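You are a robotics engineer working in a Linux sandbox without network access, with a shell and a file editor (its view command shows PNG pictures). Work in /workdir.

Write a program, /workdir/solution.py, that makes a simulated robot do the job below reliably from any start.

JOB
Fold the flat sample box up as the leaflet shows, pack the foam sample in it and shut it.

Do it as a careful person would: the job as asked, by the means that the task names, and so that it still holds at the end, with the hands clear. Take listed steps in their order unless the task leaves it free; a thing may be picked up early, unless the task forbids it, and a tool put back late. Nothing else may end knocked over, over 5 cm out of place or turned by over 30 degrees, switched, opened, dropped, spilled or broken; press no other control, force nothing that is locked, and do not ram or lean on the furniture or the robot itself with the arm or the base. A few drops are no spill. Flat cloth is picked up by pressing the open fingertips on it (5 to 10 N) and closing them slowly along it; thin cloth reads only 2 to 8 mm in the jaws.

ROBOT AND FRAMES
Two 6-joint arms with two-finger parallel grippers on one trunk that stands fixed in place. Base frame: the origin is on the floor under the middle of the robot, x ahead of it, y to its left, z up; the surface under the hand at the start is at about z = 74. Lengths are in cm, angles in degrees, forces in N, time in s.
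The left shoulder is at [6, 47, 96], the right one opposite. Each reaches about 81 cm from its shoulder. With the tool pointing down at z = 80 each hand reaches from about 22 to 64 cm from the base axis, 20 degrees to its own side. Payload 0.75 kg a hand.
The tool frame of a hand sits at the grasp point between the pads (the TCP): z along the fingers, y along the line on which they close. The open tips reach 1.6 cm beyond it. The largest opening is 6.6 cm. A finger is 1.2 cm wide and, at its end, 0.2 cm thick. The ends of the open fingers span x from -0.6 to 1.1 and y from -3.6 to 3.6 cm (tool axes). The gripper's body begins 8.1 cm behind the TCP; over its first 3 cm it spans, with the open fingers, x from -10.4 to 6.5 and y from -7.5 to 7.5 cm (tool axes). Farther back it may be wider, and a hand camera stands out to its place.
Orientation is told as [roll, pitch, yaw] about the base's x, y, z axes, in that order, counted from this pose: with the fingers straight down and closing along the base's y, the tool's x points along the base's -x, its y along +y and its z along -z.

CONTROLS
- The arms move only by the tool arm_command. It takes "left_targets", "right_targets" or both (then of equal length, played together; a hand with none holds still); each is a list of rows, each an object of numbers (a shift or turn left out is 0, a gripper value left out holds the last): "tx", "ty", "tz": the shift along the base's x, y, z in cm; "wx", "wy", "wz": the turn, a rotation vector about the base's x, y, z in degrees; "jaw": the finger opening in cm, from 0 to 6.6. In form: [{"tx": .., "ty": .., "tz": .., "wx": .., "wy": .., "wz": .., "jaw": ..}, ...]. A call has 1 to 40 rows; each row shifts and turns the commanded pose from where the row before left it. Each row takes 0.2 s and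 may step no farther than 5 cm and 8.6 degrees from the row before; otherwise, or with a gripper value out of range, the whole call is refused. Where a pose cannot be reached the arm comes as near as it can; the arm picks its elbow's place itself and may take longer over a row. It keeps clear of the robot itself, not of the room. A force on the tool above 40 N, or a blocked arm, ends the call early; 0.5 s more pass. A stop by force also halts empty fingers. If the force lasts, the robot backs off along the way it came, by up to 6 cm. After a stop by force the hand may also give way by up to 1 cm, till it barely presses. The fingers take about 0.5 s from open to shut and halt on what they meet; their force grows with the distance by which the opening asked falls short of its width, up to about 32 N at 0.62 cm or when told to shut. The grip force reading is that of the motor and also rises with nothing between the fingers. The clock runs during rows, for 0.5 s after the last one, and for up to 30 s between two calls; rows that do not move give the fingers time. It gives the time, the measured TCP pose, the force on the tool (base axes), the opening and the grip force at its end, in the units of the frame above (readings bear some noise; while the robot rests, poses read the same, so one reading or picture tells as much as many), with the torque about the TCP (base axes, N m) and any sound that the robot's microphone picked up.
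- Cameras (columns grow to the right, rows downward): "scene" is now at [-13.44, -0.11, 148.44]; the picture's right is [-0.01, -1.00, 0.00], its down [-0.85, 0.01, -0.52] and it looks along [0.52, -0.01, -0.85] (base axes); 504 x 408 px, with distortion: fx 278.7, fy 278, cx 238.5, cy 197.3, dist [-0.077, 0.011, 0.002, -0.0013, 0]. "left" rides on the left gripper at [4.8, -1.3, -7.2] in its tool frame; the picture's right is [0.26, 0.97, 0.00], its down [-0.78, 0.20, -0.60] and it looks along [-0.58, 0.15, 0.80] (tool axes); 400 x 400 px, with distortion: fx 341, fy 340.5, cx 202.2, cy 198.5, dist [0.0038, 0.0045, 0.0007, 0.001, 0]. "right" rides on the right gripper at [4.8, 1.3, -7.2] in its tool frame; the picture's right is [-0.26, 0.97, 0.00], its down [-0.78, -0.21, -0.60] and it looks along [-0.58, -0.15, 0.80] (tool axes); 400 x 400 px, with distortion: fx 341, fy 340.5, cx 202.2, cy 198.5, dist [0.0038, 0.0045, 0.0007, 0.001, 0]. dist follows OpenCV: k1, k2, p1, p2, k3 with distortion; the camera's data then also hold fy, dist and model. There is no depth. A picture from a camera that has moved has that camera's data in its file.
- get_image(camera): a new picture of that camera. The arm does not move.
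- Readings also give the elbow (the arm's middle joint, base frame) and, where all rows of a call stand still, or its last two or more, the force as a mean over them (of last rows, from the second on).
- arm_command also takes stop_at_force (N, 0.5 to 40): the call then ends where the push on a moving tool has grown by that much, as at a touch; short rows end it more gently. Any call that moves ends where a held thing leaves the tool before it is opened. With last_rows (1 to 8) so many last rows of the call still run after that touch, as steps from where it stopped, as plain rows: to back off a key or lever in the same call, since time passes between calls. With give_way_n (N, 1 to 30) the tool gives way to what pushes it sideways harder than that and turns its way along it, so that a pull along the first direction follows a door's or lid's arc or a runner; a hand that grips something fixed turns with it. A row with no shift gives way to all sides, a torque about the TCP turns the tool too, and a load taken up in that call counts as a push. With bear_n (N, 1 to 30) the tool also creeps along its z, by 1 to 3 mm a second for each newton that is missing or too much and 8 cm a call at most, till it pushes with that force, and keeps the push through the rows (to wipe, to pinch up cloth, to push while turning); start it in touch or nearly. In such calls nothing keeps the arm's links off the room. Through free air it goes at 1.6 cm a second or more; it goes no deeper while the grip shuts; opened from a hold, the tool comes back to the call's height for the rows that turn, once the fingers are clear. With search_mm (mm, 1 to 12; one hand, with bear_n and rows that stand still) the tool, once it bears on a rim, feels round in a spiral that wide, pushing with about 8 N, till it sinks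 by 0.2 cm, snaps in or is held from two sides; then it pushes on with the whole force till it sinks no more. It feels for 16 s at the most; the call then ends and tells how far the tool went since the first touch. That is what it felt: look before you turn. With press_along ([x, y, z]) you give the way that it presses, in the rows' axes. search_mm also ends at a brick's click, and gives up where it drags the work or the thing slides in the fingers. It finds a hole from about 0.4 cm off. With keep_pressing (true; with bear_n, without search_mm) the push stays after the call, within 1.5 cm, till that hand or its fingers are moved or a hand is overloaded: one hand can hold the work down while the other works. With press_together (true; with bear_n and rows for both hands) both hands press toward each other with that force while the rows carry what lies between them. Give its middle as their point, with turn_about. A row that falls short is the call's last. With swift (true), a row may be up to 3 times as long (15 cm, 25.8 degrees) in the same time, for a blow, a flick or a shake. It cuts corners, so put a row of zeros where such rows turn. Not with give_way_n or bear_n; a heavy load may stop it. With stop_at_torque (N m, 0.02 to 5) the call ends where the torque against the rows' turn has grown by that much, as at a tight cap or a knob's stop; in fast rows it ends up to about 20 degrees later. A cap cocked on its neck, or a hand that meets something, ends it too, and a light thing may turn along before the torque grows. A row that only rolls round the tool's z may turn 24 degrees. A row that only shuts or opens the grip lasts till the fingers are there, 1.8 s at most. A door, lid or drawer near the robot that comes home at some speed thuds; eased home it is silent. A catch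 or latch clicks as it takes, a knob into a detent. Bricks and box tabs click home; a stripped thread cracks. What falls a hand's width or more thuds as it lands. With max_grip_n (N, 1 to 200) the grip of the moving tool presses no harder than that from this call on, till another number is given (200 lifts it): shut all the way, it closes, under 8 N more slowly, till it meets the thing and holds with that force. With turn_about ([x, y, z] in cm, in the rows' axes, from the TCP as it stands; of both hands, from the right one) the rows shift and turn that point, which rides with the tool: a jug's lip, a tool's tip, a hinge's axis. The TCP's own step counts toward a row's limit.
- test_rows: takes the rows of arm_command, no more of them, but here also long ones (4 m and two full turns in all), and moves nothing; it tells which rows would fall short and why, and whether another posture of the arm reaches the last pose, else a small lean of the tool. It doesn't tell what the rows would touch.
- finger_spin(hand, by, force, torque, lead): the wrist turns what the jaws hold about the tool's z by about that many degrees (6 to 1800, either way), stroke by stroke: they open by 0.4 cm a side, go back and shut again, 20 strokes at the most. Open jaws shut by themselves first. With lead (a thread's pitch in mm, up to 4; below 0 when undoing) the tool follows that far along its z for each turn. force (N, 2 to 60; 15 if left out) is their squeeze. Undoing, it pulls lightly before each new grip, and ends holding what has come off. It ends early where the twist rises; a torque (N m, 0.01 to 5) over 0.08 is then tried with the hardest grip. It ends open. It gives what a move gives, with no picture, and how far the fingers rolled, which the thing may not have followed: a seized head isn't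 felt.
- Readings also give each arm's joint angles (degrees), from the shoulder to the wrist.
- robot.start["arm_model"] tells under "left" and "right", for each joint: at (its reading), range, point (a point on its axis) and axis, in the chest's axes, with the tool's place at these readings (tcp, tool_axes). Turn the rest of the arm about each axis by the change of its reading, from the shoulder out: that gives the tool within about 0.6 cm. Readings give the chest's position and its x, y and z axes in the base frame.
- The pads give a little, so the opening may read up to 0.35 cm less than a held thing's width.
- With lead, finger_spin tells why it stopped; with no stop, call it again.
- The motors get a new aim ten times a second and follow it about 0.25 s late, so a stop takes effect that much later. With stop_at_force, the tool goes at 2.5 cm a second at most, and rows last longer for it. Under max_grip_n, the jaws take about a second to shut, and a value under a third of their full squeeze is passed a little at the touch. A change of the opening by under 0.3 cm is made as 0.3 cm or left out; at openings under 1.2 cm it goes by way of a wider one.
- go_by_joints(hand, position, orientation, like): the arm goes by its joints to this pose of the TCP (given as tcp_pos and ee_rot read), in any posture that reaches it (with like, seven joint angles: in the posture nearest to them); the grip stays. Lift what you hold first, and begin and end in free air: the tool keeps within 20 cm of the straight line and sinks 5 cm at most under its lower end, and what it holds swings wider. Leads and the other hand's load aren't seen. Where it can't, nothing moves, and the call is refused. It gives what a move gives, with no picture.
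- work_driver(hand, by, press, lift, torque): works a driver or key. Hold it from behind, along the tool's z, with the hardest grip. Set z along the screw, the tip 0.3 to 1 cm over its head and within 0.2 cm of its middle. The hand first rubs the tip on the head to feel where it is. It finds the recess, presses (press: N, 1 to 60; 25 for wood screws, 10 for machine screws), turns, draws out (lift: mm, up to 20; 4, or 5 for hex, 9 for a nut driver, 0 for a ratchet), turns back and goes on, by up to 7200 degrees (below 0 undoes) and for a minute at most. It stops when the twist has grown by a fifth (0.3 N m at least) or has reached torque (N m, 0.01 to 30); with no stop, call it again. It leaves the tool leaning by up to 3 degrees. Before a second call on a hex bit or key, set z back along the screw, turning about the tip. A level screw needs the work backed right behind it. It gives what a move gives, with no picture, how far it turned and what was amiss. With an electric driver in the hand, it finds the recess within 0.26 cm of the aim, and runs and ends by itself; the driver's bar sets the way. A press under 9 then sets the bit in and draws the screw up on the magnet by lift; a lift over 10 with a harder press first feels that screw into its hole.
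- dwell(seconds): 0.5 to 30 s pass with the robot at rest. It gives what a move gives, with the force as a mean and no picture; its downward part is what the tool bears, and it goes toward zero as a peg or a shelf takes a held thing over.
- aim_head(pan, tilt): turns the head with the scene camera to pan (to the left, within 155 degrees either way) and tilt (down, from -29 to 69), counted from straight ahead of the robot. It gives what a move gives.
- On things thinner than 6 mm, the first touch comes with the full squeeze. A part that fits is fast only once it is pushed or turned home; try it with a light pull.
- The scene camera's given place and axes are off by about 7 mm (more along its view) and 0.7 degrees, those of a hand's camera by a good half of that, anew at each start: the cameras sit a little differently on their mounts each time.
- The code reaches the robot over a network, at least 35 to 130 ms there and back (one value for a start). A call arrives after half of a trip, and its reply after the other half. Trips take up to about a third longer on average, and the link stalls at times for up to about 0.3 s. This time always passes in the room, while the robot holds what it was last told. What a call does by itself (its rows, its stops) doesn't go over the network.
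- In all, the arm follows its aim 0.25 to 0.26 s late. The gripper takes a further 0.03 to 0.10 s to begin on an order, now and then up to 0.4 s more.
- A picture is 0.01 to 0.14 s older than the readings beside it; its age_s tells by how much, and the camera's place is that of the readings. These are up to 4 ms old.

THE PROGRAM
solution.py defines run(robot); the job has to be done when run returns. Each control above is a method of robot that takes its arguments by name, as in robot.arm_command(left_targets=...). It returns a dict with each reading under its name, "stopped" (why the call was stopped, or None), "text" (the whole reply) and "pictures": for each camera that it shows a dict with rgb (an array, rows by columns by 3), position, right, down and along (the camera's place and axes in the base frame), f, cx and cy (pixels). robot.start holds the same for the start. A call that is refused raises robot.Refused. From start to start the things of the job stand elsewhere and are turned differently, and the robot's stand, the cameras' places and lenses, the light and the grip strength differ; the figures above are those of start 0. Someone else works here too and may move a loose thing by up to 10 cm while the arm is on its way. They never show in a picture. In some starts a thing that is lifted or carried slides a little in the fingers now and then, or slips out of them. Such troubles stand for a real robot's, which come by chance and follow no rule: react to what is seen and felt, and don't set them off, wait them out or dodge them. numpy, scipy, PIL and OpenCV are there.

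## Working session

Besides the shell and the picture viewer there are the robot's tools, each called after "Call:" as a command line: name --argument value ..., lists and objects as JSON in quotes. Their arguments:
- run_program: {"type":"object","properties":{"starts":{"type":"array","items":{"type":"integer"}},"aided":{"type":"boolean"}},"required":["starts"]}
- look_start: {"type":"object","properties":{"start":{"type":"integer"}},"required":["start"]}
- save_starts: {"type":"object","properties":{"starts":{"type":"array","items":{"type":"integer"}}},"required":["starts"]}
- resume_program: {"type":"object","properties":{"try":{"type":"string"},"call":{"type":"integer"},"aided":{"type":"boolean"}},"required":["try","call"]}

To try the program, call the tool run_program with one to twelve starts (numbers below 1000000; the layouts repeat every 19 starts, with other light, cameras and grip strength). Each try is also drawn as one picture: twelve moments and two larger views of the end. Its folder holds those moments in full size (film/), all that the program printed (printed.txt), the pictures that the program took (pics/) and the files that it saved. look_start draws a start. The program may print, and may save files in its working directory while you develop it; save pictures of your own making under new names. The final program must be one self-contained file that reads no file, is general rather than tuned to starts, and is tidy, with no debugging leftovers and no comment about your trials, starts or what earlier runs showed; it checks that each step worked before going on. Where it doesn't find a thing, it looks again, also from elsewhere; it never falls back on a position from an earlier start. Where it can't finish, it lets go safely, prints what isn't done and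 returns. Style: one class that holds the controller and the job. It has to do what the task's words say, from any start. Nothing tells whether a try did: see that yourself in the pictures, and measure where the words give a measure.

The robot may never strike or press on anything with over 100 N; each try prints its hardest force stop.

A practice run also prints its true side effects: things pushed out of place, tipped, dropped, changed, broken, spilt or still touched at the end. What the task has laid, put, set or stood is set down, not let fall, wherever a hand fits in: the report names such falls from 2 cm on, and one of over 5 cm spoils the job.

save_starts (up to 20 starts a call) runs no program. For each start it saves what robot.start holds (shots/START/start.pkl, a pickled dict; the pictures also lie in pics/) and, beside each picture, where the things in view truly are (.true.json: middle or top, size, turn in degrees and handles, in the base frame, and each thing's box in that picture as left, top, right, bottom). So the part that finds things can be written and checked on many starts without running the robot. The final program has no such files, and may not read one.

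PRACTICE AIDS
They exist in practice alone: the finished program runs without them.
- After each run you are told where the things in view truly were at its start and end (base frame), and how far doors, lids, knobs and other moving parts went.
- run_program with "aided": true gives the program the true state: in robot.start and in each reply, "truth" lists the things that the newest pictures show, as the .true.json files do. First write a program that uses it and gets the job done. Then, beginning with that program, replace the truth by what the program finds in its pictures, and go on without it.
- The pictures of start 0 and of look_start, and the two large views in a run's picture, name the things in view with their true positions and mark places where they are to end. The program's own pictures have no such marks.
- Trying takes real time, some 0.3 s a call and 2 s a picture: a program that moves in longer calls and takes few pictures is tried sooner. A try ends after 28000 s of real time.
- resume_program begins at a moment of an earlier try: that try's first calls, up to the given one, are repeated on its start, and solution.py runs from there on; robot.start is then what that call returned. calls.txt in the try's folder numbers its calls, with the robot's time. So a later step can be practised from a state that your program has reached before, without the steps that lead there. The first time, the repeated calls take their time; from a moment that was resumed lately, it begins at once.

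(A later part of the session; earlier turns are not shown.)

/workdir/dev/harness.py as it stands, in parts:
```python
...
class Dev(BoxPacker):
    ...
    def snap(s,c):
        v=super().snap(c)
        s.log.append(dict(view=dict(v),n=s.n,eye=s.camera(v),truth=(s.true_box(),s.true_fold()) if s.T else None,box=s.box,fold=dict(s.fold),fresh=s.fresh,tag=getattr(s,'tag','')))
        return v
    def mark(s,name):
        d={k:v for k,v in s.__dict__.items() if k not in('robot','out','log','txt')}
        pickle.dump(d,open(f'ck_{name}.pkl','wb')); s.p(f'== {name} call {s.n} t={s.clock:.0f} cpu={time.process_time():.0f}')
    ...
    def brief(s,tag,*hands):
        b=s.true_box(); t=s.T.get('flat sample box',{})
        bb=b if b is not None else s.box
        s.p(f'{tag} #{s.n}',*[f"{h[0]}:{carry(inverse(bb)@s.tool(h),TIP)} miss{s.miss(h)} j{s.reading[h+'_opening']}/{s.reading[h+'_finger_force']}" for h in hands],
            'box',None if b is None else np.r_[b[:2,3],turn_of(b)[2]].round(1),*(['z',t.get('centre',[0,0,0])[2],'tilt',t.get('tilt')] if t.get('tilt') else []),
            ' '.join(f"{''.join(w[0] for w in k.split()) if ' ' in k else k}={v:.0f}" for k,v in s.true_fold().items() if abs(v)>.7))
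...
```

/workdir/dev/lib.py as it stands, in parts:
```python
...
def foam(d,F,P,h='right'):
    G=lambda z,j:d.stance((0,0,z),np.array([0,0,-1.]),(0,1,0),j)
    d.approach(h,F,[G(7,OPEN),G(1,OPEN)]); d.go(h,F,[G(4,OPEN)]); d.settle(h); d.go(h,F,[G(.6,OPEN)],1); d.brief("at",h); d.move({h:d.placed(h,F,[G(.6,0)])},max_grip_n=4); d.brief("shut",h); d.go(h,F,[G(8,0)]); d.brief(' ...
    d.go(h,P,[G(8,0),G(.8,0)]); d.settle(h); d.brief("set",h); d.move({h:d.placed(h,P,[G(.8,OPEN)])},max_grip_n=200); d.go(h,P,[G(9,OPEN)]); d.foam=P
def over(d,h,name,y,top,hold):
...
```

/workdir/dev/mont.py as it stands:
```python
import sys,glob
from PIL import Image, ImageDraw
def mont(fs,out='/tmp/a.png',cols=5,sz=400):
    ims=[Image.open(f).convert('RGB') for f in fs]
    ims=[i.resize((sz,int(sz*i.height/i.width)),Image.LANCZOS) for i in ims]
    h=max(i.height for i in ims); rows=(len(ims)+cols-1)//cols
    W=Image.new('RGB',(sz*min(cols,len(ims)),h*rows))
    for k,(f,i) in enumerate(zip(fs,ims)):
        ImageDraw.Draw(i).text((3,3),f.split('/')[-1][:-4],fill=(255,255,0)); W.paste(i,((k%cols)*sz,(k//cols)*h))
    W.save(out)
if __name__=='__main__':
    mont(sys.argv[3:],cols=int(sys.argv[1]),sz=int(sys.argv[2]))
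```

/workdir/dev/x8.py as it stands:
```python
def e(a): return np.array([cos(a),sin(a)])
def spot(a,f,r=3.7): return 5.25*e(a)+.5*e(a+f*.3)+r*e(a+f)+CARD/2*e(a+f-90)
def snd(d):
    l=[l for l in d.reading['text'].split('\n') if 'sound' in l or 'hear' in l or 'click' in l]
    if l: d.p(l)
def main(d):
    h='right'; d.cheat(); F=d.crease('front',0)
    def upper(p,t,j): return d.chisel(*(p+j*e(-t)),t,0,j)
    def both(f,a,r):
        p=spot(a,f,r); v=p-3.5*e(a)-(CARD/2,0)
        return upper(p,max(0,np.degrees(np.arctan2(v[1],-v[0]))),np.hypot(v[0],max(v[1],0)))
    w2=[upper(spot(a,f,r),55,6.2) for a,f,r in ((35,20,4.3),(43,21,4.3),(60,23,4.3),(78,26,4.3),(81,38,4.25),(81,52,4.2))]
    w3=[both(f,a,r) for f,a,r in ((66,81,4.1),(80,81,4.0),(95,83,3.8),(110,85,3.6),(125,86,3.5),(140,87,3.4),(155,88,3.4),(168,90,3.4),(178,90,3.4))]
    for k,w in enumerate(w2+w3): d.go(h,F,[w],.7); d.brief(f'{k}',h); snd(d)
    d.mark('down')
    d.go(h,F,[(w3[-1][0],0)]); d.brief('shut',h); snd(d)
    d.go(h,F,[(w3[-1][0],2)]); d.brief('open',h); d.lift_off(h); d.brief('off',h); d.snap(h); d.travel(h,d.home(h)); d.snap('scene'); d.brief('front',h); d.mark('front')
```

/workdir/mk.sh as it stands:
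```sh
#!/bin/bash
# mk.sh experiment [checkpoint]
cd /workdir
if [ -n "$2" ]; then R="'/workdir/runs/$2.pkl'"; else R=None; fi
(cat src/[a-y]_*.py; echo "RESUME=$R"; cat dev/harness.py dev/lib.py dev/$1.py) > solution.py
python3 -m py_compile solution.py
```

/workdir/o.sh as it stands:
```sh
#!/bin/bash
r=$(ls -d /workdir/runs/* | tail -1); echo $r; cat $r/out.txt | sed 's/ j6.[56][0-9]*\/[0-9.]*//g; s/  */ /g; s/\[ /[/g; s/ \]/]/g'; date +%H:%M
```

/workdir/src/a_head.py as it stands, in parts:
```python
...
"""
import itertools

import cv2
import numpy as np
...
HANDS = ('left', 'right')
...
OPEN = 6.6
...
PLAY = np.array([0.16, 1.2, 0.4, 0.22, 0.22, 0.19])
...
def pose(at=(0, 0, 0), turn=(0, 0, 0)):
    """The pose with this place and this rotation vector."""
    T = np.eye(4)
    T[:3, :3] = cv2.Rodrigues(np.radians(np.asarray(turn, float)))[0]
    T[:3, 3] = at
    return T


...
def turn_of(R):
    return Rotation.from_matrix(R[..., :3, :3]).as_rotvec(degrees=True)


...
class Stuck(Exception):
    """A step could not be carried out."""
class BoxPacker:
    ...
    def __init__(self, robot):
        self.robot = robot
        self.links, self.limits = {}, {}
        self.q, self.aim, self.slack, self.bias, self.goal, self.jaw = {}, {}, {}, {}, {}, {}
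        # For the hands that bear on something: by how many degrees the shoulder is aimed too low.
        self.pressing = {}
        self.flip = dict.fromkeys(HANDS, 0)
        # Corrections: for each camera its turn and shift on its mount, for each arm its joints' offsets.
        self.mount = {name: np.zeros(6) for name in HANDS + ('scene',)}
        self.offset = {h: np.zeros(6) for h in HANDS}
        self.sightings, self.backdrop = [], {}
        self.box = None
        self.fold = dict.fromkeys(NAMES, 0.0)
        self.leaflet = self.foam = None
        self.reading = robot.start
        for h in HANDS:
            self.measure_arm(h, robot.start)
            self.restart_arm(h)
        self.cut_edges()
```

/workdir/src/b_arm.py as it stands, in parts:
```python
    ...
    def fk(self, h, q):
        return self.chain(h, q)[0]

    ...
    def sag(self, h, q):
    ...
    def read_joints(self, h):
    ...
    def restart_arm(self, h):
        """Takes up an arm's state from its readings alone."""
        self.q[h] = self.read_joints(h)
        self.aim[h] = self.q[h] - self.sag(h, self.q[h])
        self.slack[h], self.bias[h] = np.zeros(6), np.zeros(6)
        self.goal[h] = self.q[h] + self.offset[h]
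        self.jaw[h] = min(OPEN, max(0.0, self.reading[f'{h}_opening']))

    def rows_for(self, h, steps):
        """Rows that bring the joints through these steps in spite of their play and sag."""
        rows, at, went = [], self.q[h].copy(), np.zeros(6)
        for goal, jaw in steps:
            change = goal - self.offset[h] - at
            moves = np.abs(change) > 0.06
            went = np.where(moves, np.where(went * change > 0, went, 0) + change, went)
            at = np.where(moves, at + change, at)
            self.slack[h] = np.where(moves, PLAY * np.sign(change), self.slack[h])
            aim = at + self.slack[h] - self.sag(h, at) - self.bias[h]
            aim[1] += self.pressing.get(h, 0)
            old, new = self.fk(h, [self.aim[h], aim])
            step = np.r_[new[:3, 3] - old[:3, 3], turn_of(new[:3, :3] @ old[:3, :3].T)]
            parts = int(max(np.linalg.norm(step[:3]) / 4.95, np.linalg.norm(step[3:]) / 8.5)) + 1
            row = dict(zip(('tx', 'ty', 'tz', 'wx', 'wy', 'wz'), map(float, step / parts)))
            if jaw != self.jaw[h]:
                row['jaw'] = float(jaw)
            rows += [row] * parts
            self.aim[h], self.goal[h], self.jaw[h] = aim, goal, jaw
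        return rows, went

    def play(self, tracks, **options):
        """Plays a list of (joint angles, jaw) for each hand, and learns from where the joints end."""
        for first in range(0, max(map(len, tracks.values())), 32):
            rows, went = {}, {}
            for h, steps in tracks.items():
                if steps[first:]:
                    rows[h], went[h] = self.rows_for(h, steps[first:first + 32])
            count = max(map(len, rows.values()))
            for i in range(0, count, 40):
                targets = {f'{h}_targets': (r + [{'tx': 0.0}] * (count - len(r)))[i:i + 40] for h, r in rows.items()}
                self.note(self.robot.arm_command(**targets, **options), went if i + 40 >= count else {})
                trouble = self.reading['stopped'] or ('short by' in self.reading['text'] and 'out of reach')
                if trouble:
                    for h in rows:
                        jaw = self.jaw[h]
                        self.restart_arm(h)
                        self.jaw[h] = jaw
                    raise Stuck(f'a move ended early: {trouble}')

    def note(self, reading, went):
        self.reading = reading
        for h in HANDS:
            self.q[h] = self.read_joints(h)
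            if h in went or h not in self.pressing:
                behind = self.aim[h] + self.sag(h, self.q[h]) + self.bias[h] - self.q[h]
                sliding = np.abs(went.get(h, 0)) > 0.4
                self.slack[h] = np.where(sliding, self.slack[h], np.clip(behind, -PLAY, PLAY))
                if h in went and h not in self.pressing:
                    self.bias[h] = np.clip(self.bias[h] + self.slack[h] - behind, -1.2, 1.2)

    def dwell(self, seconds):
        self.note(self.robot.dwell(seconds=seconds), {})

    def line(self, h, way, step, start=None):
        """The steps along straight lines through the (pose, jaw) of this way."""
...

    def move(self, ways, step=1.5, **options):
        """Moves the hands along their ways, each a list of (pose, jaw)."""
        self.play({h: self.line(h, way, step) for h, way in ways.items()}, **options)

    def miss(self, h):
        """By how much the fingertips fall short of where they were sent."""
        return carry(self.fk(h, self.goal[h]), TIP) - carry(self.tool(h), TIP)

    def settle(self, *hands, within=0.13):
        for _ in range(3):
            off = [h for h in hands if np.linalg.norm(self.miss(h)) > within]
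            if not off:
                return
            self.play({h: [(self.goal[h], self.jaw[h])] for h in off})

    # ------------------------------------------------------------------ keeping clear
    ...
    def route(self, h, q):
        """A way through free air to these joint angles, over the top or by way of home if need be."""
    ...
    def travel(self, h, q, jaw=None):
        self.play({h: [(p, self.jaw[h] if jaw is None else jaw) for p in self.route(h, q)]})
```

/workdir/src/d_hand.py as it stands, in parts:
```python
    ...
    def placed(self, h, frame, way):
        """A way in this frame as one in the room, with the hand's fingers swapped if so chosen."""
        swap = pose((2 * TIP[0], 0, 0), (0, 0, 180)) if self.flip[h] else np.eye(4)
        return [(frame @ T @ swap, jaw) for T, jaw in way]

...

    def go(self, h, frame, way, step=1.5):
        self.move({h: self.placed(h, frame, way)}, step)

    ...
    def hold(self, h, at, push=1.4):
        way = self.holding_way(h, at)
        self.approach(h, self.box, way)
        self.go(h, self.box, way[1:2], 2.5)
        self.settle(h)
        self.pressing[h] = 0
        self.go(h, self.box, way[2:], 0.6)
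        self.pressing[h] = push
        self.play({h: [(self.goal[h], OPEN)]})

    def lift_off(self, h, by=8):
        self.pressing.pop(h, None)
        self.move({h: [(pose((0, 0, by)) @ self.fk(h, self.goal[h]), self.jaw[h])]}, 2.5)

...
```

Call:
resume_program --try "023_start4" --call 120 --aided true

```text
start 4: the program ran to its end; ended at 393 s after 56 calls; force stops 0; side effects: sample box is still touched; picture: runs/033_start4/film.png
truly, at the start (base frame, cm): flat sample box middle [36.2, 4.1, 74.1], turned 10.0 degrees; foam sample middle [36.8, -24.4, 75.7], turned 47.0 degrees; flat sample box inside top [36.2, 4.3, 74.2], turned 10.0 degrees; flat sample box inner wall middle [39.2, -12.8, 74.1], turned to -0.0 degrees (shut 90.0, open 0.0); flat sample box left front ear middle [26.2, -9.5, 74.1], turned to -0.0 degrees (shut 90.0, open 0.0); flat sample box wall top middle [38.7, -10.0, 74.1], turned to -0.0 degrees (shut 90.0, open 0.0); flat sample box front wall middle [38.2, -7.3, 74.1], turned to -0.0 degrees (shut 90.0, open 0.0); flat sample box back wall middle [34.1, 15.5, 74.1], turned to -0.0 degrees (shut 90.0, open 0.0); flat sample box left back ear middle [22.2, 13.3, 74.1], turned to 0.0 degrees (shut 90.0, open 0.0); flat sample box lid middle [32.1, 26.5, 74.1], turned to 0.0 degrees (shut 90.0, open 0.0); flat sample box right back ear middle [46.1, 17.6, 74.1], turned to 0.0 degrees (shut 90.0, open 0.0); flat sample box left side middle [24.2, 2.0, 74.1], turned to 0.0 degrees (shut 90.0, open 0.0); flat sample box left lid wing middle [20.9, 24.9, 74.1], turned to 0.0 degrees (shut 90.0, open 0.0); flat sample box right side middle [48.2, 6.3, 74.1], turned to 0.0 degrees (shut 90.0, open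 0.0); flat sample box right front ear middle [50.2, -5.2, 74.1], turned to -0.0 degrees (shut 90.0, open 0.0); flat sample box right lid wing middle [43.2, 28.9, 74.1], turned to 0.0 degrees (shut 90.0, open 0.0)
truly, at the end (base frame, cm): flat sample box middle [37.9, 0.7, 74.1], turned 12.0 degrees; foam sample middle [47.7, -31.6, 75.7], turned 0.0 degrees; flat sample box inside top [37.8, 0.8, 74.2], turned 12.0 degrees; flat sample box left side middle [28.3, -1.3, 76.7], turned to 86.7 degrees (shut 90.0, open 0.0); flat sample box back wall middle [35.5, 12.0, 74.1], turned to 0.1 degrees (shut 90.0, open 0.0); flat sample box right side middle [47.5, 2.7, 76.7], turned to 84.7 degrees (shut 90.0, open 0.0); flat sample box front wall middle [40.2, -10.6, 74.1], turned to 0.3 degrees (shut 90.0, open 0.0); flat sample box wall top middle [40.8, -13.4, 74.1], turned to -0.0 degrees (shut 90.0, open 0.0); flat sample box right front ear middle [49.8, -8.7, 76.7], turned to 0.1 degrees (shut 90.0, open 0.0); flat sample box left front ear middle [30.1, -12.7, 76.6], turned to -11.4 degrees (shut 90.0, open 0.0); flat sample box inner wall middle [41.3, -16.2, 74.1], turned to -0.0 degrees (shut 90.0, open 0.0); flat sample box lid middle [33.3, 23.0, 74.1], turned to -0.1 degrees (shut 90.0, open 0.0); flat sample box left lid wing middle [22.1, 21.1, 74.1], turned to 0.1 degrees (shut 90.0, open 0.0); flat sample box right lid wing middle [44.3, 25.6, 74.1], turned to 0.4 degrees (shut 90.0, open 0.0); flat sample box lid flap middle [31.1, 33.6, 74.1], turned to 0.0 degrees (shut 90.0, open 0.0); leaflet for the sample box middle [70.5, 5.5, 87.3], turned -93.0 degrees
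truly, parts that move: flat sample box inner wall turns from 90 (shut) to 0 (open) degrees: -0 at the start, -0 to -0 on the way, -0 at the end; flat sample box left front ear turns from 90 (shut) to 0 (open) degrees: -0 at the start, -27.7 to -0 on the way, -11.4 at the end; flat sample box wall top turns from 90 (shut) to 0 (open) degrees: -0 at the start, -0 to -0 on the way, -0 at the end; flat sample box front wall turns from 90 (shut) to 0 (open) degrees: -0 at the start, -0 to 0.8 on the way, 0.3 at the end; flat sample box back wall turns from 90 (shut) to 0 (open) degrees: -0 at the start, -0.5 to 0.2 on the way, 0.1 at the end; flat sample box left back ear turns from 90 (shut) to 0 (open) degrees: 0 at the start, -25.1 to 158.1 on the way, 88.8 at the end; flat sample box lid turns from 90 (shut) to 0 (open) degrees: 0 at the start, -0.1 to 0.2 on the way, -0.1 at the end; flat sample box right back ear turns from 90 (shut) to 0 (open) degrees: 0 at the start, -9.8 to 155.3 on the way, 83.7 at the end
EXC
```

```bash
cd /workdir; ./o.sh | sed 's/ box \[[^]]*\]//' | grep -v "^ #"
```

```text
/workdir/runs/033_start4
at #125 r:[-0.51 -26.92 0.57] miss[0.05 0.17 0.03] fs=84 ns=85 nfe=-6 nbe=-6
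shut #126 r:[-0.26 -26.41 0.93] miss[-0.19 -0.35 -0.33] j5.59/0.4 fs=84 ns=85 nfe=-6 nbe=-6
up #127 r:[-0.53 -26.81 8.28] miss[0.03 0.06 -0.28] j4.29/2.8 fs=84 ns=85 nfe=-6 nbe=-6
set #128 r:[10.7 -34.15 0.84] miss[-0.06 -0.07 -0.04] j4.07/4.2 fs=84 ns=85 nfe=-6 nbe=-6
over #132 r:[-2.82 -3.83 2.43] miss[0.29 -0.15 -0.92] fs=84 ns=148 nfe=-19 nbe=-18
held #133 r:[-2.68 -3.78 2.36] miss[0.15 -0.22 -0.86] fs=84 ns=150 nfe=-28 nbe=-25
free #134 r:[-8.92 -4.01 7.8] miss[-0.42 -0.01 0.44] fs=84 ns=89 nfe=-12 nbe=-10
over #145 l:[3.77 4.05 2.39] miss[-1.2 -0.02 -1.22] fs=140 ffe=-3 fbe=-3 ns=88 nfe=-12 nbe=-10
held #146 l:[3.68 4.04 2.27] miss[-1.12 -0.01 -1.11] fs=143 ffe=-10 fbe=-10 ns=88 nfe=-12 nbe=-10
free #147 l:[8.55 3.85 6.89] miss[1.17 0.14 1.36] fs=84 ns=88 nfe=-12 nbe=-10
sides #149 fs=84 ns=88 nfe=-12 nbe=-10
== sides call 149 t=319 cpu=1
near back ear merit 2.0393257265036464
start #152 l:[-10.31 12.1 3.25] miss[-0.08 -0.04 0.11] j0.08/32.8 fs=84 ns=88 nfe=-12 nbe=-9
held #155 l:[-8.36 5. 3.42] miss[0.03 -0.06 0.04] j0.08/33.3 fs=84 ns=86 nfe=-12 nbe=158
free #156 l:[-6.25 8.39 8.51] miss[0.01 0.15 -0.24] j2.47/0.1 fs=84 ns=87 nfe=-12 nbe=89
far back ear merit 3.9717398717780092
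start #162 l:[9.79 12.1 3.36] miss[-0.01 0.02 0.04] j0.08/33.1 fs=87 ns=87 nfe=-12 nbe=89
held #165 l:[8.41 5.22 3.45] miss[-0.29 -0.01 -0.01] j0.08/32.8 fs=86 fbe=155 ns=87 nfe=-12 nbe=89
free #166 l:[6.44 9.07 8.08] miss[0.2 0.04 0.2] j2.47/0.1 fs=85 fbe=84 ns=87 nfe=-12 nbe=89
near front ear merit -2.375236536865638
Traceback (most recent call last):
 File "solution.py", line 798, in run
 try: main(d)
 ~~~~^^^
 File "solution.py", line 840, in main
 ear(d,'right','near front ear',155,2); ear(d,'right','far front ear',160,1)
 ~~~^^^^^^^^^^^^^^^^^^^^^^^^^^^^^^^^^^
 File "solution.py", line 808, in ear
 d.approach(h,F,way); d.go(h,F,W([a],3)); d.settle(h); d.go(h,F,W([a])); d.brief('start',h)
 ~~~~~~~~~~^^^^^^^^^
 File "solution.py", line 679, in approach
 raise Stuck(f'the {h} hand has no room')
<run_path>.Stuck: the right hand has no room

end 176 392.6
20:33
```

```bash
cd /workdir; grep -o "^[a-z]* *#[0-9]*\|box \[[^]]*\]" runs/033_start4/out.txt | paste - - | tail -n 22 | tr -s ' ' | tr '\n' ';'; python3 - <<'E'
s=open('dev/x8.py').read()
s=s[s.index('def main'):]
a=s.index("    w2=["); b=s.index("    for k,w in")
s=s[:a]+"""    w2=[upper(spot(a,f,r),55,6.4) for a,f,r in ((35,20,4.6),(43,21,4.6),(62,23,4.6),(80,26,4.6),(87,36,4.6),(89,50,4.6),(88,62,4.55))]
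    w3=[both(f,a,r) for f,a,r in ((74,85,4.5),(86,83,4.4),(98,83,4.2),(110,84,4.0),(125,86,3.8),(140,87,3.6),(155,88,3.5),(168,90,3.4),(178,90,3.4))]
"""+s[b:]
s=s.replace("d.brief(f'{k}',h); snd(d)","d.snap(h); d.brief(f'{k}',h); snd(d)")
open('dev/x8.py','w').write(s)
E
./mk.sh x8 028_start4/ck_half
```

```text
at #125	box [36.2 2.2 0.1];shut #126	box [36.2 2.2 0.1];up #127	box [36.3 2.2 0.1];set #128	box [36.3 2.2 0.1];over #132	box [36.3 2.2 0.3];held #133	box [36.3 2.2 0.3];free #134	box [36.3 2.2 0.3];over #145	box [36.2 2.3 0.4];held #146	box [36.2 2.3 0.4];free #147	box [36. 2.2 1.4];sides #149	box [36. 2.2 1.2];start #152	box [36. 2.2 1.2]; #153	box [35.9 2.2 1.7]; #154	box [35.6 2.4 -0.2];held #155	box [35.6 2.4 -0.2];free #156	box [35.6 2.2 0.6];start #162	box [35.6 2.2 0.6]; #163	box [35.5 2.1 1.2]; #164	box [37.4 0.9 10.1];held #165	box [37.4 0.9 10.1];free #166	box [37.2 0.7 10.8];
```

Call:
resume_program --try "028_start4" --call 222 --aided true

```text
start 4: the program ran to its end; ended at 476 s after 23 calls; force stops 1, the hardest at 40 N; side effects: sample box is still touched; sample box front is still touched; sample box inner is still touched; picture: runs/034_start4/film.png
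truly, at the start (base frame, cm): flat sample box middle [36.2, 4.1, 74.1], turned 10.0 degrees; foam sample middle [36.8, -24.4, 75.7], turned 47.0 degrees; flat sample box inside top [36.2, 4.3, 74.2], turned 10.0 degrees; flat sample box inner wall middle [39.2, -12.8, 74.1], turned to -0.0 degrees (shut 90.0, open 0.0); flat sample box left front ear middle [26.2, -9.5, 74.1], turned to -0.0 degrees (shut 90.0, open 0.0); flat sample box wall top middle [38.7, -10.0, 74.1], turned to -0.0 degrees (shut 90.0, open 0.0); flat sample box front wall middle [38.2, -7.3, 74.1], turned to -0.0 degrees (shut 90.0, open 0.0); flat sample box back wall middle [34.1, 15.5, 74.1], turned to -0.0 degrees (shut 90.0, open 0.0); flat sample box left back ear middle [22.2, 13.3, 74.1], turned to 0.0 degrees (shut 90.0, open 0.0); flat sample box lid middle [32.1, 26.5, 74.1], turned to 0.0 degrees (shut 90.0, open 0.0); flat sample box right back ear middle [46.1, 17.6, 74.1], turned to 0.0 degrees (shut 90.0, open 0.0); flat sample box left side middle [24.2, 2.0, 74.1], turned to 0.0 degrees (shut 90.0, open 0.0); flat sample box left lid wing middle [20.9, 24.9, 74.1], turned to 0.0 degrees (shut 90.0, open 0.0); flat sample box right side middle [48.2, 6.3, 74.1], turned to 0.0 degrees (shut 90.0, open 0.0); flat sample box right front ear middle [50.2, -5.2, 74.1], turned to -0.0 degrees (shut 90.0, open 0.0); flat sample box right lid wing middle [43.2, 28.9, 74.1], turned to 0.0 degrees (shut 90.0, open 0.0)
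truly, at the end (base frame, cm): flat sample box middle [36.9, 2.1, 74.1], turned 0.0 degrees; foam sample middle [47.0, -30.9, 75.7], turned 1.0 degrees; flat sample box inside top [36.9, 2.2, 74.2], turned 0.0 degrees; flat sample box inner wall middle [36.9, -4.0, 79.7], turned to 78.7 degrees (shut 90.0, open 0.0); flat sample box wall top middle [36.9, -6.7, 79.5], turned to 10.0 degrees (shut 90.0, open 0.0); flat sample box back wall middle [36.9, 13.6, 74.1], turned to 0.1 degrees (shut 90.0, open 0.0); flat sample box left back ear middle [29.7, 10.6, 77.0], turned to 93.1 degrees (shut 90.0, open 0.0); flat sample box left side middle [26.9, 2.0, 76.7], turned to 81.8 degrees (shut 90.0, open 0.0); flat sample box right side middle [46.9, 2.1, 76.7], turned to 81.7 degrees (shut 90.0, open 0.0); flat sample box lid middle [36.8, 24.8, 74.1], turned to -0.1 degrees (shut 90.0, open 0.0); flat sample box left lid wing middle [25.5, 25.2, 74.1], turned to 0.1 degrees (shut 90.0, open 0.0); flat sample box right lid wing middle [48.2, 25.2, 74.1], turned to 0.1 degrees (shut 90.0, open 0.0); flat sample box lid flap middle [36.8, 35.6, 74.1], turned to 0.0 degrees (shut 90.0, open 0.0); leaflet for the sample box middle [70.5, 5.5, 87.3], turned -93.0 degrees
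truly, parts that move: flat sample box inner wall turns from 90 (shut) to 0 (open) degrees: -0 at the start, -0 to 78.7 on the way, 78.7 at the end; flat sample box left front ear turns from 90 (shut) to 0 (open) degrees: -0 at the start, -0 to -0 on the way, -0 at the end; flat sample box wall top turns from 90 (shut) to 0 (open) degrees: -0 at the start, -0 to 14.1 on the way, 10 at the end; flat sample box front wall turns from 90 (shut) to 0 (open) degrees: -0 at the start, -0 to 95.9 on the way, 92.1 at the end; flat sample box back wall turns from 90 (shut) to 0 (open) degrees: -0 at the start, -0 to 0.1 on the way, 0.1 at the end; flat sample box left back ear turns from 90 (shut) to 0 (open) degrees: 0 at the start, 0 to 93.1 on the way, 93.1 at the end; flat sample box lid turns from 90 (shut) to 0 (open) degrees: 0 at the start, -0.1 to 0 on the way, -0.1 at the end; flat sample box right back ear turns from 90 (shut) to 0 (open) degrees: 0 at the start, 0 to 85.3 on the way, 85.3 at the end
EXC
```

```bash
cd /workdir; ./o.sh | sed 's/ box \[[^]]*\]//; s/ [nf]be=[0-9]*//g'
```

```text
/workdir/runs/034_start4
0 #224 r:[0.03 -18.24 4.47] miss[-0.03 -0.02 0.05] j6.42/0.1 front=43 top=1 inner=20 fs=82 ffe=88 ns=83 nfe=90
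1 #226 r:[0.09 -16.95 5.8] miss[-0.09 -0.19 -0.28] j6.42/0.0 front=46 top=1 inner=20 fs=82 ffe=88 ns=83 nfe=90
2 #228 r:[-0.02 -14.14 7.16] miss[0.02 0.13 -0.02] j6.42/0.1 front=63 top=2 inner=20 fs=82 ffe=88 ns=83 nfe=90
3 #230 r:[-0.15 -10.73 7.26] miss[0.16 0.1 0.31] j6.42/0.0 front=81 top=3 inner=24 fs=82 ffe=88 ns=83 nfe=90
4 #232 r:[0.06 -8.61 7.17] miss[-0.06 -0.05 -0.07] j6.42/0.1 front=90 top=4 inner=26 fs=82 ffe=88 ns=83 nfe=90
5 #234 r:[0.08 -7.57 6.3] miss[-0.08 0.13 -0.03] j6.42/0.8 front=91 top=10 inner=37 fs=82 ffe=88 ns=83 nfe=90
6 #236 r:[0.12 -7.13 5.57] miss[-0.12 0.1 -0.04] j6.46/1.4 front=94 top=11 inner=41 fs=82 ffe=116 ns=83 nfe=90
7 #238 r:[-0.18 -7.13 5.8] miss[0.18 -0.18 -0.28] j5.78/0.1 front=96 top=13 inner=42 fs=80 ffe=123 ns=80 nfe=90
8 #240 r:[-0.26 -7.28 5.] miss[0.26 -0.11 0.12] j5.51/1.2 front=92 top=14 inner=62 fs=79 ffe=102 ns=79 nfe=90
9 #242 r:[-0.23 -7.16 4.96] miss[0.23 -0.27 -0.3] j4.79/1.0 front=92 top=12 inner=70 fs=80 ffe=103 ns=80 nfe=90
10 #244 r:[-0.19 -7.04 5.2] miss[0.19 -0.45 -0.99] j4.26/2.1 front=92 top=11 inner=76 fs=81 ffe=103 ns=81 nfe=90
Traceback (most recent call last):
 File "solution.py", line 798, in run
 try: main(d)
 ~~~~^^^
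 File "solution.py", line 840, in main
 for k,w in enumerate(w2+w3): d.go(h,F,[w],.7); d.snap(h); d.brief(f'{k}',h); snd(d)
 ~~~~^^^^^^^^^^^^
 File "solution.py", line 684, in go
 self.move({h: self.placed(h, frame, way)}, step)
 ~~~~~~~~~^^^^^^^^^^^^^^^^^^^^^^^^^^^^^^^^^^^^^^^
 File "solution.py", line 276, in move
 self.play({h: self.line(h, way, step) for h, way in ways.items()}, **options)
 ~~~~~~~~~^^^^^^^^^^^^^^^^^^^^^^^^^^^^^^^^^^^^^^^^^^^^^^^^^^^^^^^^^^^^^^^^^^^^
 File "solution.py", line 245, in play
 raise Stuck(f'a move ended early: {trouble}')
<run_path>.Stuck: a move ended early: stopped in row 3 (right hand): the force on the tool passed its limit at 40 N (the readings are from after the stop); the commanded pose is now the measured one

end 245 476.4
20:35
```

```bash
cd /workdir; ls runs/034_start4/pics/*.png | tail -n 6; python3 dev/mont.py 3 460 $(ls runs/034_start4/pics/*.png | tail -n 11 | sed -n '1p;5p;7p;8p;9p;11p')
```

```text
runs/034_start4/pics/281_right.png
runs/034_start4/pics/283_right.png
runs/034_start4/pics/285_right.png
runs/034_start4/pics/287_right.png
runs/034_start4/pics/289_right.png
runs/034_start4/pics/291_right.png
```

View /tmp/a.png

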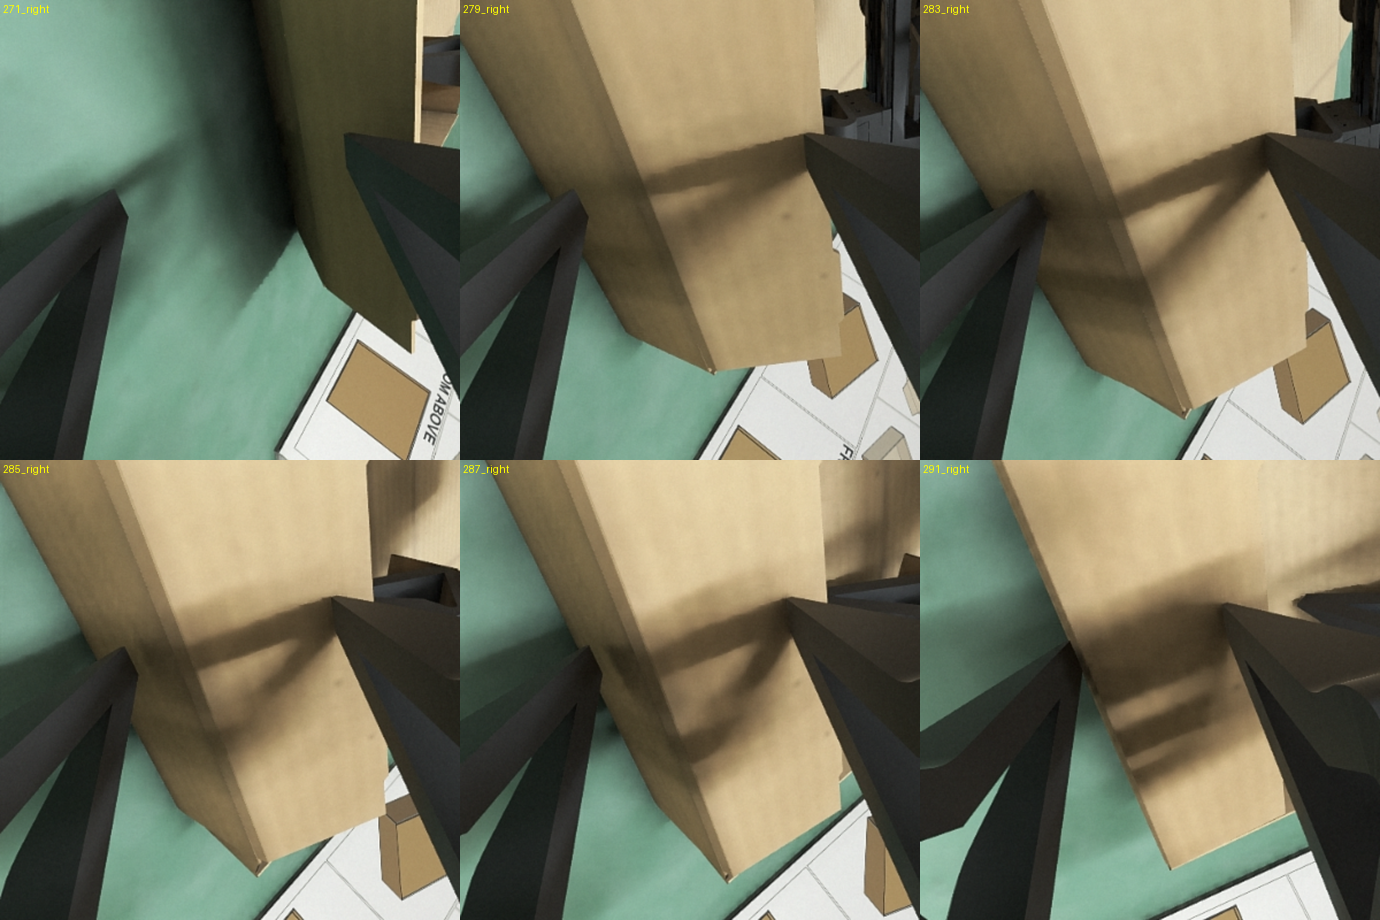

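```bash
cd /workdir; python3 - <<'E'
s=open('dev/x8.py').read()
s=s.replace("((74,85,4.5),(86,83,4.4),(98,83,4.2),(110,84,4.0),","((74,85,4.5),(88,83,4.4),(72,80,4.6),(58,80,4.6),(72,81,4.4),(86,82,4.1),(98,83,3.9),(110,84,3.8),")
s=s.replace("d.snap(h); d.brief(f'{k}',h); snd(d)","d.dwell(2) if k==8 else 0; d.brief(f'{k}',h); snd(d)")
open('dev/x8.py','w').write(s)
E
./mk.sh x8 028_start4/ck_half
```

```text
(no output)
```

Call:
resume_program --try "028_start4" --call 222 --aided true

```text
start 4: the program ran to its end; ended at 486 s after 18 calls; force stops 0; side effects: sample box is still touched; sample box front is still touched; sample box inner is still touched; picture: runs/035_start4/film.png
truly, at the start (base frame, cm): flat sample box middle [36.2, 4.1, 74.1], turned 10.0 degrees; foam sample middle [36.8, -24.4, 75.7], turned 47.0 degrees; flat sample box inside top [36.2, 4.3, 74.2], turned 10.0 degrees; flat sample box inner wall middle [39.2, -12.8, 74.1], turned to -0.0 degrees (shut 90.0, open 0.0); flat sample box left front ear middle [26.2, -9.5, 74.1], turned to -0.0 degrees (shut 90.0, open 0.0); flat sample box wall top middle [38.7, -10.0, 74.1], turned to -0.0 degrees (shut 90.0, open 0.0); flat sample box front wall middle [38.2, -7.3, 74.1], turned to -0.0 degrees (shut 90.0, open 0.0); flat sample box back wall middle [34.1, 15.5, 74.1], turned to -0.0 degrees (shut 90.0, open 0.0); flat sample box left back ear middle [22.2, 13.3, 74.1], turned to 0.0 degrees (shut 90.0, open 0.0); flat sample box lid middle [32.1, 26.5, 74.1], turned to 0.0 degrees (shut 90.0, open 0.0); flat sample box right back ear middle [46.1, 17.6, 74.1], turned to 0.0 degrees (shut 90.0, open 0.0); flat sample box left side middle [24.2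, 2.0, 74.1], turned to 0.0 degrees (shut 90.0, open 0.0); flat sample box left lid wing middle [20.9, 24.9, 74.1], turned to 0.0 degrees (shut 90.0, open 0.0); flat sample box right side middle [48.2, 6.3, 74.1], turned to 0.0 degrees (shut 90.0, open 0.0); flat sample box right front ear middle [50.2, -5.2, 74.1], turned to -0.0 degrees (shut 90.0, open 0.0); flat sample box right lid wing middle [43.2, 28.9, 74.1], turned to 0.0 degrees (shut 90.0, open 0.0)
truly, at the end (base frame, cm): flat sample box middle [36.9, 2.0, 74.1], turned 0.0 degrees; foam sample middle [47.0, -30.9, 75.7], turned 1.0 degrees; flat sample box inside top [36.9, 2.1, 74.2], turned 0.0 degrees; flat sample box wall top middle [36.9, -6.9, 79.5], turned to 11.6 degrees (shut 90.0, open 0.0); flat sample box inner wall middle [36.9, -4.9, 78.2], turned to 116.9 degrees (shut 90.0, open 0.0); flat sample box back wall middle [36.9, 13.6, 74.1], turned to 0.1 degrees (shut 90.0, open 0.0); flat sample box left back ear middle [29.8, 10.5, 76.9], turned to 93.1 degrees (shut 90.0, open 0.0); flat sample box left side middle [27.1, 2.0, 76.7], turned to 85.4 degrees (shut 90.0, open 0.0); flat sample box right side middle [46.7, 2.0, 76.7], turned to 85.3 degrees (shut 90.0, open 0.0); flat sample box lid middle [36.8, 24.8, 74.1], turned to -0.1 degrees (shut 90.0, open 0.0); flat sample box left lid wing middle [25.5, 25.1, 74.1], turned to 0.0 degrees (shut 90.0, open 0.0); flat sample box right lid wing middle [48.2, 25.2, 74.1], turned to 0.1 degrees (shut 90.0, open 0.0); flat sample box lid flap middle [36.8, 35.5, 74.1], turned to 0.0 degrees (shut 90.0, open 0.0); leaflet for the sample box middle [70.5, 5.5, 87.3], turned -93.0 degrees
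truly, parts that move: flat sample box inner wall turns from 90 (shut) to 0 (open) degrees: -0 at the start, -0 to 116.9 on the way, 116.9 at the end; flat sample box left front ear turns from 90 (shut) to 0 (open) degrees: -0 at the start, -0 to -0 on the way, -0 at the end; flat sample box wall top turns from 90 (shut) to 0 (open) degrees: -0 at the start, -0 to 13.9 on the way, 11.6 at the end; flat sample box front wall turns from 90 (shut) to 0 (open) degrees: -0 at the start, -0 to 94.3 on the way, 90.1 at the end; flat sample box back wall turns from 90 (shut) to 0 (open) degrees: -0 at the start, -0 to 0.1 on the way, 0.1 at the end; flat sample box left back ear turns from 90 (shut) to 0 (open) degrees: 0 at the start, 0 to 93.1 on the way, 93.1 at the end; flat sample box lid turns from 90 (shut) to 0 (open) degrees: 0 at the start, -0.1 to 0 on the way, -0.1 at the end; flat sample box right back ear turns from 90 (shut) to 0 (open) degrees: 0 at the start, 0 to 85.3 on the way, 85.2 at the end
EXC
```

```bash
cd /workdir; ./o.sh | sed 's/ box \[[^]]*\]//; s/ [nf]be=[0-9]*//g' | tail -n +7
```

```text
5 #228 r:[0.03 -7.46 6.32] miss[-0.03 0.03 -0.05] j6.42/0.4 front=91 top=10 inner=38 fs=82 ffe=88 ns=83 nfe=90
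6 #229 r:[0.16 -7.14 5.57] miss[-0.16 0.11 -0.04] j6.46/1.5 front=93 top=11 inner=41 fs=82 ffe=88 ns=83 nfe=90
7 #230 r:[-0.17 -7.19 5.74] miss[0.17 -0.12 -0.22] j5.78/0.0 front=94 top=14 inner=44 fs=82 ffe=88 ns=82 nfe=90
8 #232 r:[-0.23 -7.26 4.8] miss[0.23 -0.12 0.24] j5.21/0.1 front=91 top=14 inner=69 fs=82 ffe=88 ns=82 nfe=90
9 #233 r:[-0.17 -7.86 5.25] miss[0.17 0.07 0.49] j5.93/0.6 front=84 top=9 inner=65 fs=82 ffe=88 ns=82 nfe=90
10 #234 r:[0.09 -8.3 6.06] miss[-0.06 0.19 0.14] j6.23/0.5 front=83 top=5 inner=49 fs=82 ffe=88 ns=82 nfe=90
11 #235 r:[-0.1 -7.65 6.12] miss[0.12 -0.11 -0.44] j5.62/0.0 front=90 top=6 inner=51 fs=82 ffe=88 ns=82 nfe=90
12 #236 r:[-0.16 -7.57 5.19] miss[0.18 -0.04 -0.07] j5.05/0.4 front=87 top=10 inner=71 fs=82 ffe=88 ns=82 nfe=90
13 #237 r:[-0.12 -7.52 4.52] miss[0.14 -0.03 0.14] j4.56/1.1 front=88 top=11 inner=84 fs=82 ffe=88 ns=82 nfe=90
14 #238 r:[-0.09 -7.51 4.12] miss[0.11 -0.05 0.11] j4.03/0.7 front=89 top=11 inner=98 fs=83 ffe=88 ns=84 nfe=90
15 #239 r:[0.1 -7.45 3.93] miss[-0.08 -0.13 -0.22] j3.5/0.0 front=90 top=11 inner=108 fs=84 ffe=88 ns=84 nfe=90
Traceback (most recent call last):
 File "solution.py", line 798, in run
 try: main(d)
 ~~~~^^^
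 File "solution.py", line 840, in main
 for k,w in enumerate(w2+w3): d.go(h,F,[w],.7); d.dwell(2) if k==8 else 0; d.brief(f'{k}',h); snd(d)
 ~~~~^^^^^^^^^^^^
 File "solution.py", line 684, in go
 self.move({h: self.placed(h, frame, way)}, step)
 ~~~~~~~~~^^^^^^^^^^^^^^^^^^^^^^^^^^^^^^^^^^^^^^^
 File "solution.py", line 276, in move
 self.play({h: self.line(h, way, step) for h, way in ways.items()}, **options)
 ~~~~~~~~~^^^^^^^^^^^^^^^^^^^^^^^^^^^^^^^^^^^^^^^^^^^^^^^^^^^^^^^^^^^^^^^^^^^^
 File "solution.py", line 245, in play
 raise Stuck(f'a move ended early: {trouble}')
<run_path>.Stuck: a move ended early: stopped in row 1 (right hand): the held thing left the tool; the commanded pose is now the measured one

end 240 485.9
20:38
```

```bash
cd /workdir; grep -h "stopped in" runs/*/texts.txt | sed 's/row [0-9]*/row N/' | sort | uniq -c | cut -c1-260; grep -h -B1 -A1 "short by" runs/*/texts.txt | tail -n 8 | cut -c1-300; python3 - <<'E'
import re
s=open('/workdir/src/b_arm.py').read()
a=s.index("    def rows_for"); b=s.index("    def note(")
s=s[:a]+'''    def rows_for(self, h, steps):
        """For each step the rows that bring the joints there in spite of their play and sag, and how far they go."""
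        rows, at, went = [], self.q[h].copy(), np.zeros(6)
        for goal, jaw in steps:
            change = goal - self.offset[h] - at
            moves = np.abs(change) > 0.06
            went = np.where(moves, np.where(went * change > 0, went, 0) + change, went)
            at = np.where(moves, at + change, at)
            self.slack[h] = np.where(moves, PLAY * np.sign(change), self.slack[h])
            aim = at + self.slack[h] - self.sag(h, at) - self.bias[h]
            aim[1] += self.pressing.get(h, 0)
            old, new = self.fk(h, [self.aim[h], aim])
            step = np.r_[new[:3, 3] - old[:3, 3], turn_of(new[:3, :3] @ old[:3, :3].T)]
            parts = int(max(np.linalg.norm(step[:3]) / 4.95, np.linalg.norm(step[3:]) / 8.5)) + 1
            row = dict(zip(('tx', 'ty', 'tz', 'wx', 'wy', 'wz'), map(float, step / parts)))
            if jaw != self.jaw[h]:
                row['jaw'] = float(jaw)
            rows.append([row] * parts)
            self.aim[h], self.goal[h], self.jaw[h] = aim, goal, jaw
        return rows, went

    def play(self, h, steps, **options):
        """Plays a list of (joint angles, jaw), and learns from where the joints end."""
        done = 0
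        while done < len(steps):
            groups, went = self.rows_for(h, steps[done:done + 32])
            rows, owners = sum(groups, []), np.repeat(done + np.arange(len(groups)), [len(g) for g in groups])
            done += len(groups)
            for i in range(0, len(rows), 40):
                reply = self.robot.arm_command(**{f'{h}_targets': rows[i:i + 40]}, **options)
                self.note(reply, h if i + 40 >= len(rows) else None, went)
                trouble = reply['stopped'] or ('short by' in reply['text'] and 'out of reach')
                if not trouble:
                    continue
                jaw = self.jaw[h]
                self.restart_arm(h)
                if 'left the tool' not in trouble or h in self.carrying:
                    self.jaw[h] = jaw
                    raise Stuck(f'a move ended early: {trouble}')
                # Jaws that only brushed or squashed something: the move goes on.
                done = owners[i + int(re.search(r'stopped in row (\\d+)', reply['text'])[1]) - 1]
                self.jaw[h] = None
                break

'''+s[b:]
s=s.replace('''    def note(self, reading, went):
        self.reading = reading
        for h in HANDS:
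            self.q[h] = self.read_joints(h)
            if h in went or h not in self.pressing:
                behind = self.aim[h] + self.sag(h, self.q[h]) + self.bias[h] - self.q[h]
                sliding = np.abs(went.get(h, 0)) > 0.4
                self.slack[h] = np.where(sliding, self.slack[h], np.clip(behind, -PLAY, PLAY))
                if h in went and h not in self.pressing:
''','''    def note(self, reading, moved=None, went=0):
        self.reading = reading
        for h in HANDS:
            self.q[h] = self.read_joints(h)
            if h == moved or h not in self.pressing:
                behind = self.aim[h] + self.sag(h, self.q[h]) + self.bias[h] - self.q[h]
                sliding = (np.abs(went) > 0.4) & (h == moved)
                self.slack[h] = np.where(sliding, self.slack[h], np.clip(behind, -PLAY, PLAY))
                if h == moved and h not in self.pressing:
''')
s=s.replace("self.note(self.robot.dwell(seconds=seconds), {})","self.note(self.robot.dwell(seconds=seconds))")
s=s.replace('''    def move(self, ways, step=1.5, **options):
        """Moves the hands along their ways, each a list of (pose, jaw)."""
        self.play({h: self.line(h, way, step) for h, way in ways.items()}, **options)
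''','''    def move(self, h, way, step=1.5, **options):
        """Moves a hand along a way: a list of (pose, jaw)."""
        self.play(h, self.line(h, way, step), **options)
''')
s=s.replace('''    def settle(self, *hands, within=0.13):
        for _ in range(3):
            off = [h for h in hands if np.linalg.norm(self.miss(h)) > within]
            if not off:
                return
            self.play({h: [(self.goal[h], self.jaw[h])] for h in off})
''','''    def settle(self, h, within=0.13):
        for _ in range(3):
            if np.linalg.norm(self.miss(h)) > within:
                self.play(h, [(self.goal[h], self.jaw[h])])
''')
s=s.replace("self.play({h: [(p, self.jaw[h] if jaw is None else jaw) for p in self.route(h, q)]})","self.play(h, [(p, self.jaw[h] if jaw is None else jaw) for p in self.route(h, q)])")
open('/workdir/src/b_arm.py','w').write(s)
s=open('/workdir/src/a_head.py').read()
s=s.replace("import itertools\n","import itertools\nimport re\n").replace("        self.flip = dict","        self.carrying = set()\n        self.flip = dict")
open('/workdir/src/a_head.py','w').write(s)
s=open('/workdir/src/d_hand.py').read()
s=s.replace('''    def go(self, h, frame, way, step=1.5):
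        self.move({h: self.placed(h, frame, way)}, step)''','''    def go(self, h, frame, way, step=1.5, **options):
        self.move(h, self.placed(h, frame, way), step, **options)''')
s=s.replace("self.play({h: [(self.goal[h], OPEN)]})","self.play(h, [(self.goal[h], OPEN)])")
s=s.replace("self.move({h: [(pose((0, 0, by)) @ self.fk(h, self.goal[h]), self.jaw[h])]}, 2.5)","self.move(h, [(pose((0, 0, by)) @ self.fk(h, self.goal[h]), self.jaw[h])], 2.5)")
open('/workdir/src/d_hand.py','w').write(s)
s=open('/workdir/dev/lib.py').read()
s=s.replace("d.move({h:d.placed(h,F,[G(.6,0)])},max_grip_n=4);","d.go(h,F,[G(.6,0)],max_grip_n=4); d.dwell(1.5);").replace("d.move({h:d.placed(h,P,[G(.8,OPEN)])},max_grip_n=200)","d.go(h,P,[G(.8,OPEN)],max_grip_n=200)")
open('/workdir/dev/lib.py','w').write(s)
s=open('/workdir/dev/x8.py').read()
s=s.replace("d.brief('shut',h); snd(d)","d.brief('shut',h); snd(d); d.mark('shut')")
open('/workdir/dev/x8.py','w').write(s)
E
./mk.sh x8 028_start4/ck_half
```

```text
      1 stopped in row N (left hand): the force on the tool passed its limit at 40 N (the readings are from after the stop); the commanded pose is now the measured one
      6 stopped in row N (right hand): the force on the tool passed its limit at 40 N (the readings are from after the stop); the commanded pose is now the measured one
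      4 stopped in row N (right hand): the held thing left the tool; the commanded pose is now the measured one
--
left_elbow: [30.41, 29.01, 100.3]
left hand out of reach, approached as far as the arm can: row 2 (row 2: joint 2 at its end (1 is at the shoulder); short by 2.2 cm and 2.0 degrees)
right_tcp_pos: [34.4, 1.08, 75.45]
--
left_elbow: [31.19, 30.31, 100.71]
left hand out of reach, approached as far as the arm can: row 2 (row 2: joint 2 at its end (1 is at the shoulder); short by 0.4 cm and 3.0 degrees)
right_tcp_pos: [34.4, 1.08, 75.45]
```

Call:
resume_program --try "028_start4" --call 222 --aided true

```text
start 4: the program ran to its end; ended at 501 s after 28 calls; force stops 0; side effects: none; picture: runs/036_start4/film.png
truly, at the start (base frame, cm): flat sample box middle [36.2, 4.1, 74.1], turned 10.0 degrees; foam sample middle [36.8, -24.4, 75.7], turned 47.0 degrees; flat sample box inside top [36.2, 4.3, 74.2], turned 10.0 degrees; flat sample box inner wall middle [39.2, -12.8, 74.1], turned to -0.0 degrees (shut 90.0, open 0.0); flat sample box left front ear middle [26.2, -9.5, 74.1], turned to -0.0 degrees (shut 90.0, open 0.0); flat sample box wall top middle [38.7, -10.0, 74.1], turned to -0.0 degrees (shut 90.0, open 0.0); flat sample box front wall middle [38.2, -7.3, 74.1], turned to -0.0 degrees (shut 90.0, open 0.0); flat sample box back wall middle [34.1, 15.5, 74.1], turned to -0.0 degrees (shut 90.0, open 0.0); flat sample box left back ear middle [22.2, 13.3, 74.1], turned to 0.0 degrees (shut 90.0, open 0.0); flat sample box lid middle [32.1, 26.5, 74.1], turned to 0.0 degrees (shut 90.0, open 0.0); flat sample box right back ear middle [46.1, 17.6, 74.1], turned to 0.0 degrees (shut 90.0, open 0.0); flat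 sample box left side middle [24.2, 2.0, 74.1], turned to 0.0 degrees (shut 90.0, open 0.0); flat sample box left lid wing middle [20.9, 24.9, 74.1], turned to 0.0 degrees (shut 90.0, open 0.0); flat sample box right side middle [48.2, 6.3, 74.1], turned to 0.0 degrees (shut 90.0, open 0.0); flat sample box right front ear middle [50.2, -5.2, 74.1], turned to -0.0 degrees (shut 90.0, open 0.0); flat sample box right lid wing middle [43.2, 28.9, 74.1], turned to 0.0 degrees (shut 90.0, open 0.0)
truly, at the end (base frame, cm): flat sample box middle [37.2, 1.5, 74.1], turned 1.0 degrees; foam sample middle [47.0, -30.9, 75.7], turned 1.0 degrees; flat sample box inside top [37.2, 1.6, 74.2], turned 1.0 degrees; flat sample box left back ear middle [30.1, 9.9, 76.9], turned to 93.1 degrees (shut 90.0, open 0.0); flat sample box back wall middle [37.1, 13.0, 74.1], turned to -0.0 degrees (shut 90.0, open 0.0); flat sample box left side middle [27.4, 1.3, 76.7], turned to 85.5 degrees (shut 90.0, open 0.0); flat sample box right side middle [47.1, 1.6, 76.7], turned to 84.5 degrees (shut 90.0, open 0.0); flat sample box front wall middle [37.3, -9.1, 76.1], turned to 51.0 degrees (shut 90.0, open 0.0); flat sample box inner wall middle [37.3, -8.6, 79.8], turned to 73.1 degrees (shut 90.0, open 0.0); flat sample box lid middle [36.9, 24.2, 74.1], turned to 0.0 degrees (shut 90.0, open 0.0); flat sample box left lid wing middle [25.6, 24.5, 74.1], turned to 0.1 degrees (shut 90.0, open 0.0); flat sample box right lid wing middle [48.3, 24.7, 74.1], turned to 0.2 degrees (shut 90.0, open 0.0); flat sample box lid flap middle [36.8, 35.0, 74.1], turned to 0.0 degrees (shut 90.0, open 0.0); leaflet for the sample box middle [70.5, 5.5, 87.3], turned -93.0 degrees
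truly, parts that move: flat sample box inner wall turns from 90 (shut) to 0 (open) degrees: -0 at the start, -0 to 125.9 on the way, 73.1 at the end; flat sample box left front ear turns from 90 (shut) to 0 (open) degrees: -0 at the start, -0 to -0 on the way, -0 at the end; flat sample box wall top turns from 90 (shut) to 0 (open) degrees: -0 at the start, -0 to 53.6 on the way, 27.5 at the end; flat sample box front wall turns from 90 (shut) to 0 (open) degrees: -0 at the start, -0 to 94 on the way, 51 at the end; flat sample box back wall turns from 90 (shut) to 0 (open) degrees: -0 at the start, -0 to 1.4 on the way, -0 at the end; flat sample box left back ear turns from 90 (shut) to 0 (open) degrees: 0 at the start, 0 to 93.1 on the way, 93.1 at the end; flat sample box lid turns from 90 (shut) to 0 (open) degrees: 0 at the start, -0.1 to 0 on the way, 0 at the end; flat sample box right back ear turns from 90 (shut) to 0 (open) degrees: 0 at the start, 0 to 85.3 on the way, 84.9 at the end
```

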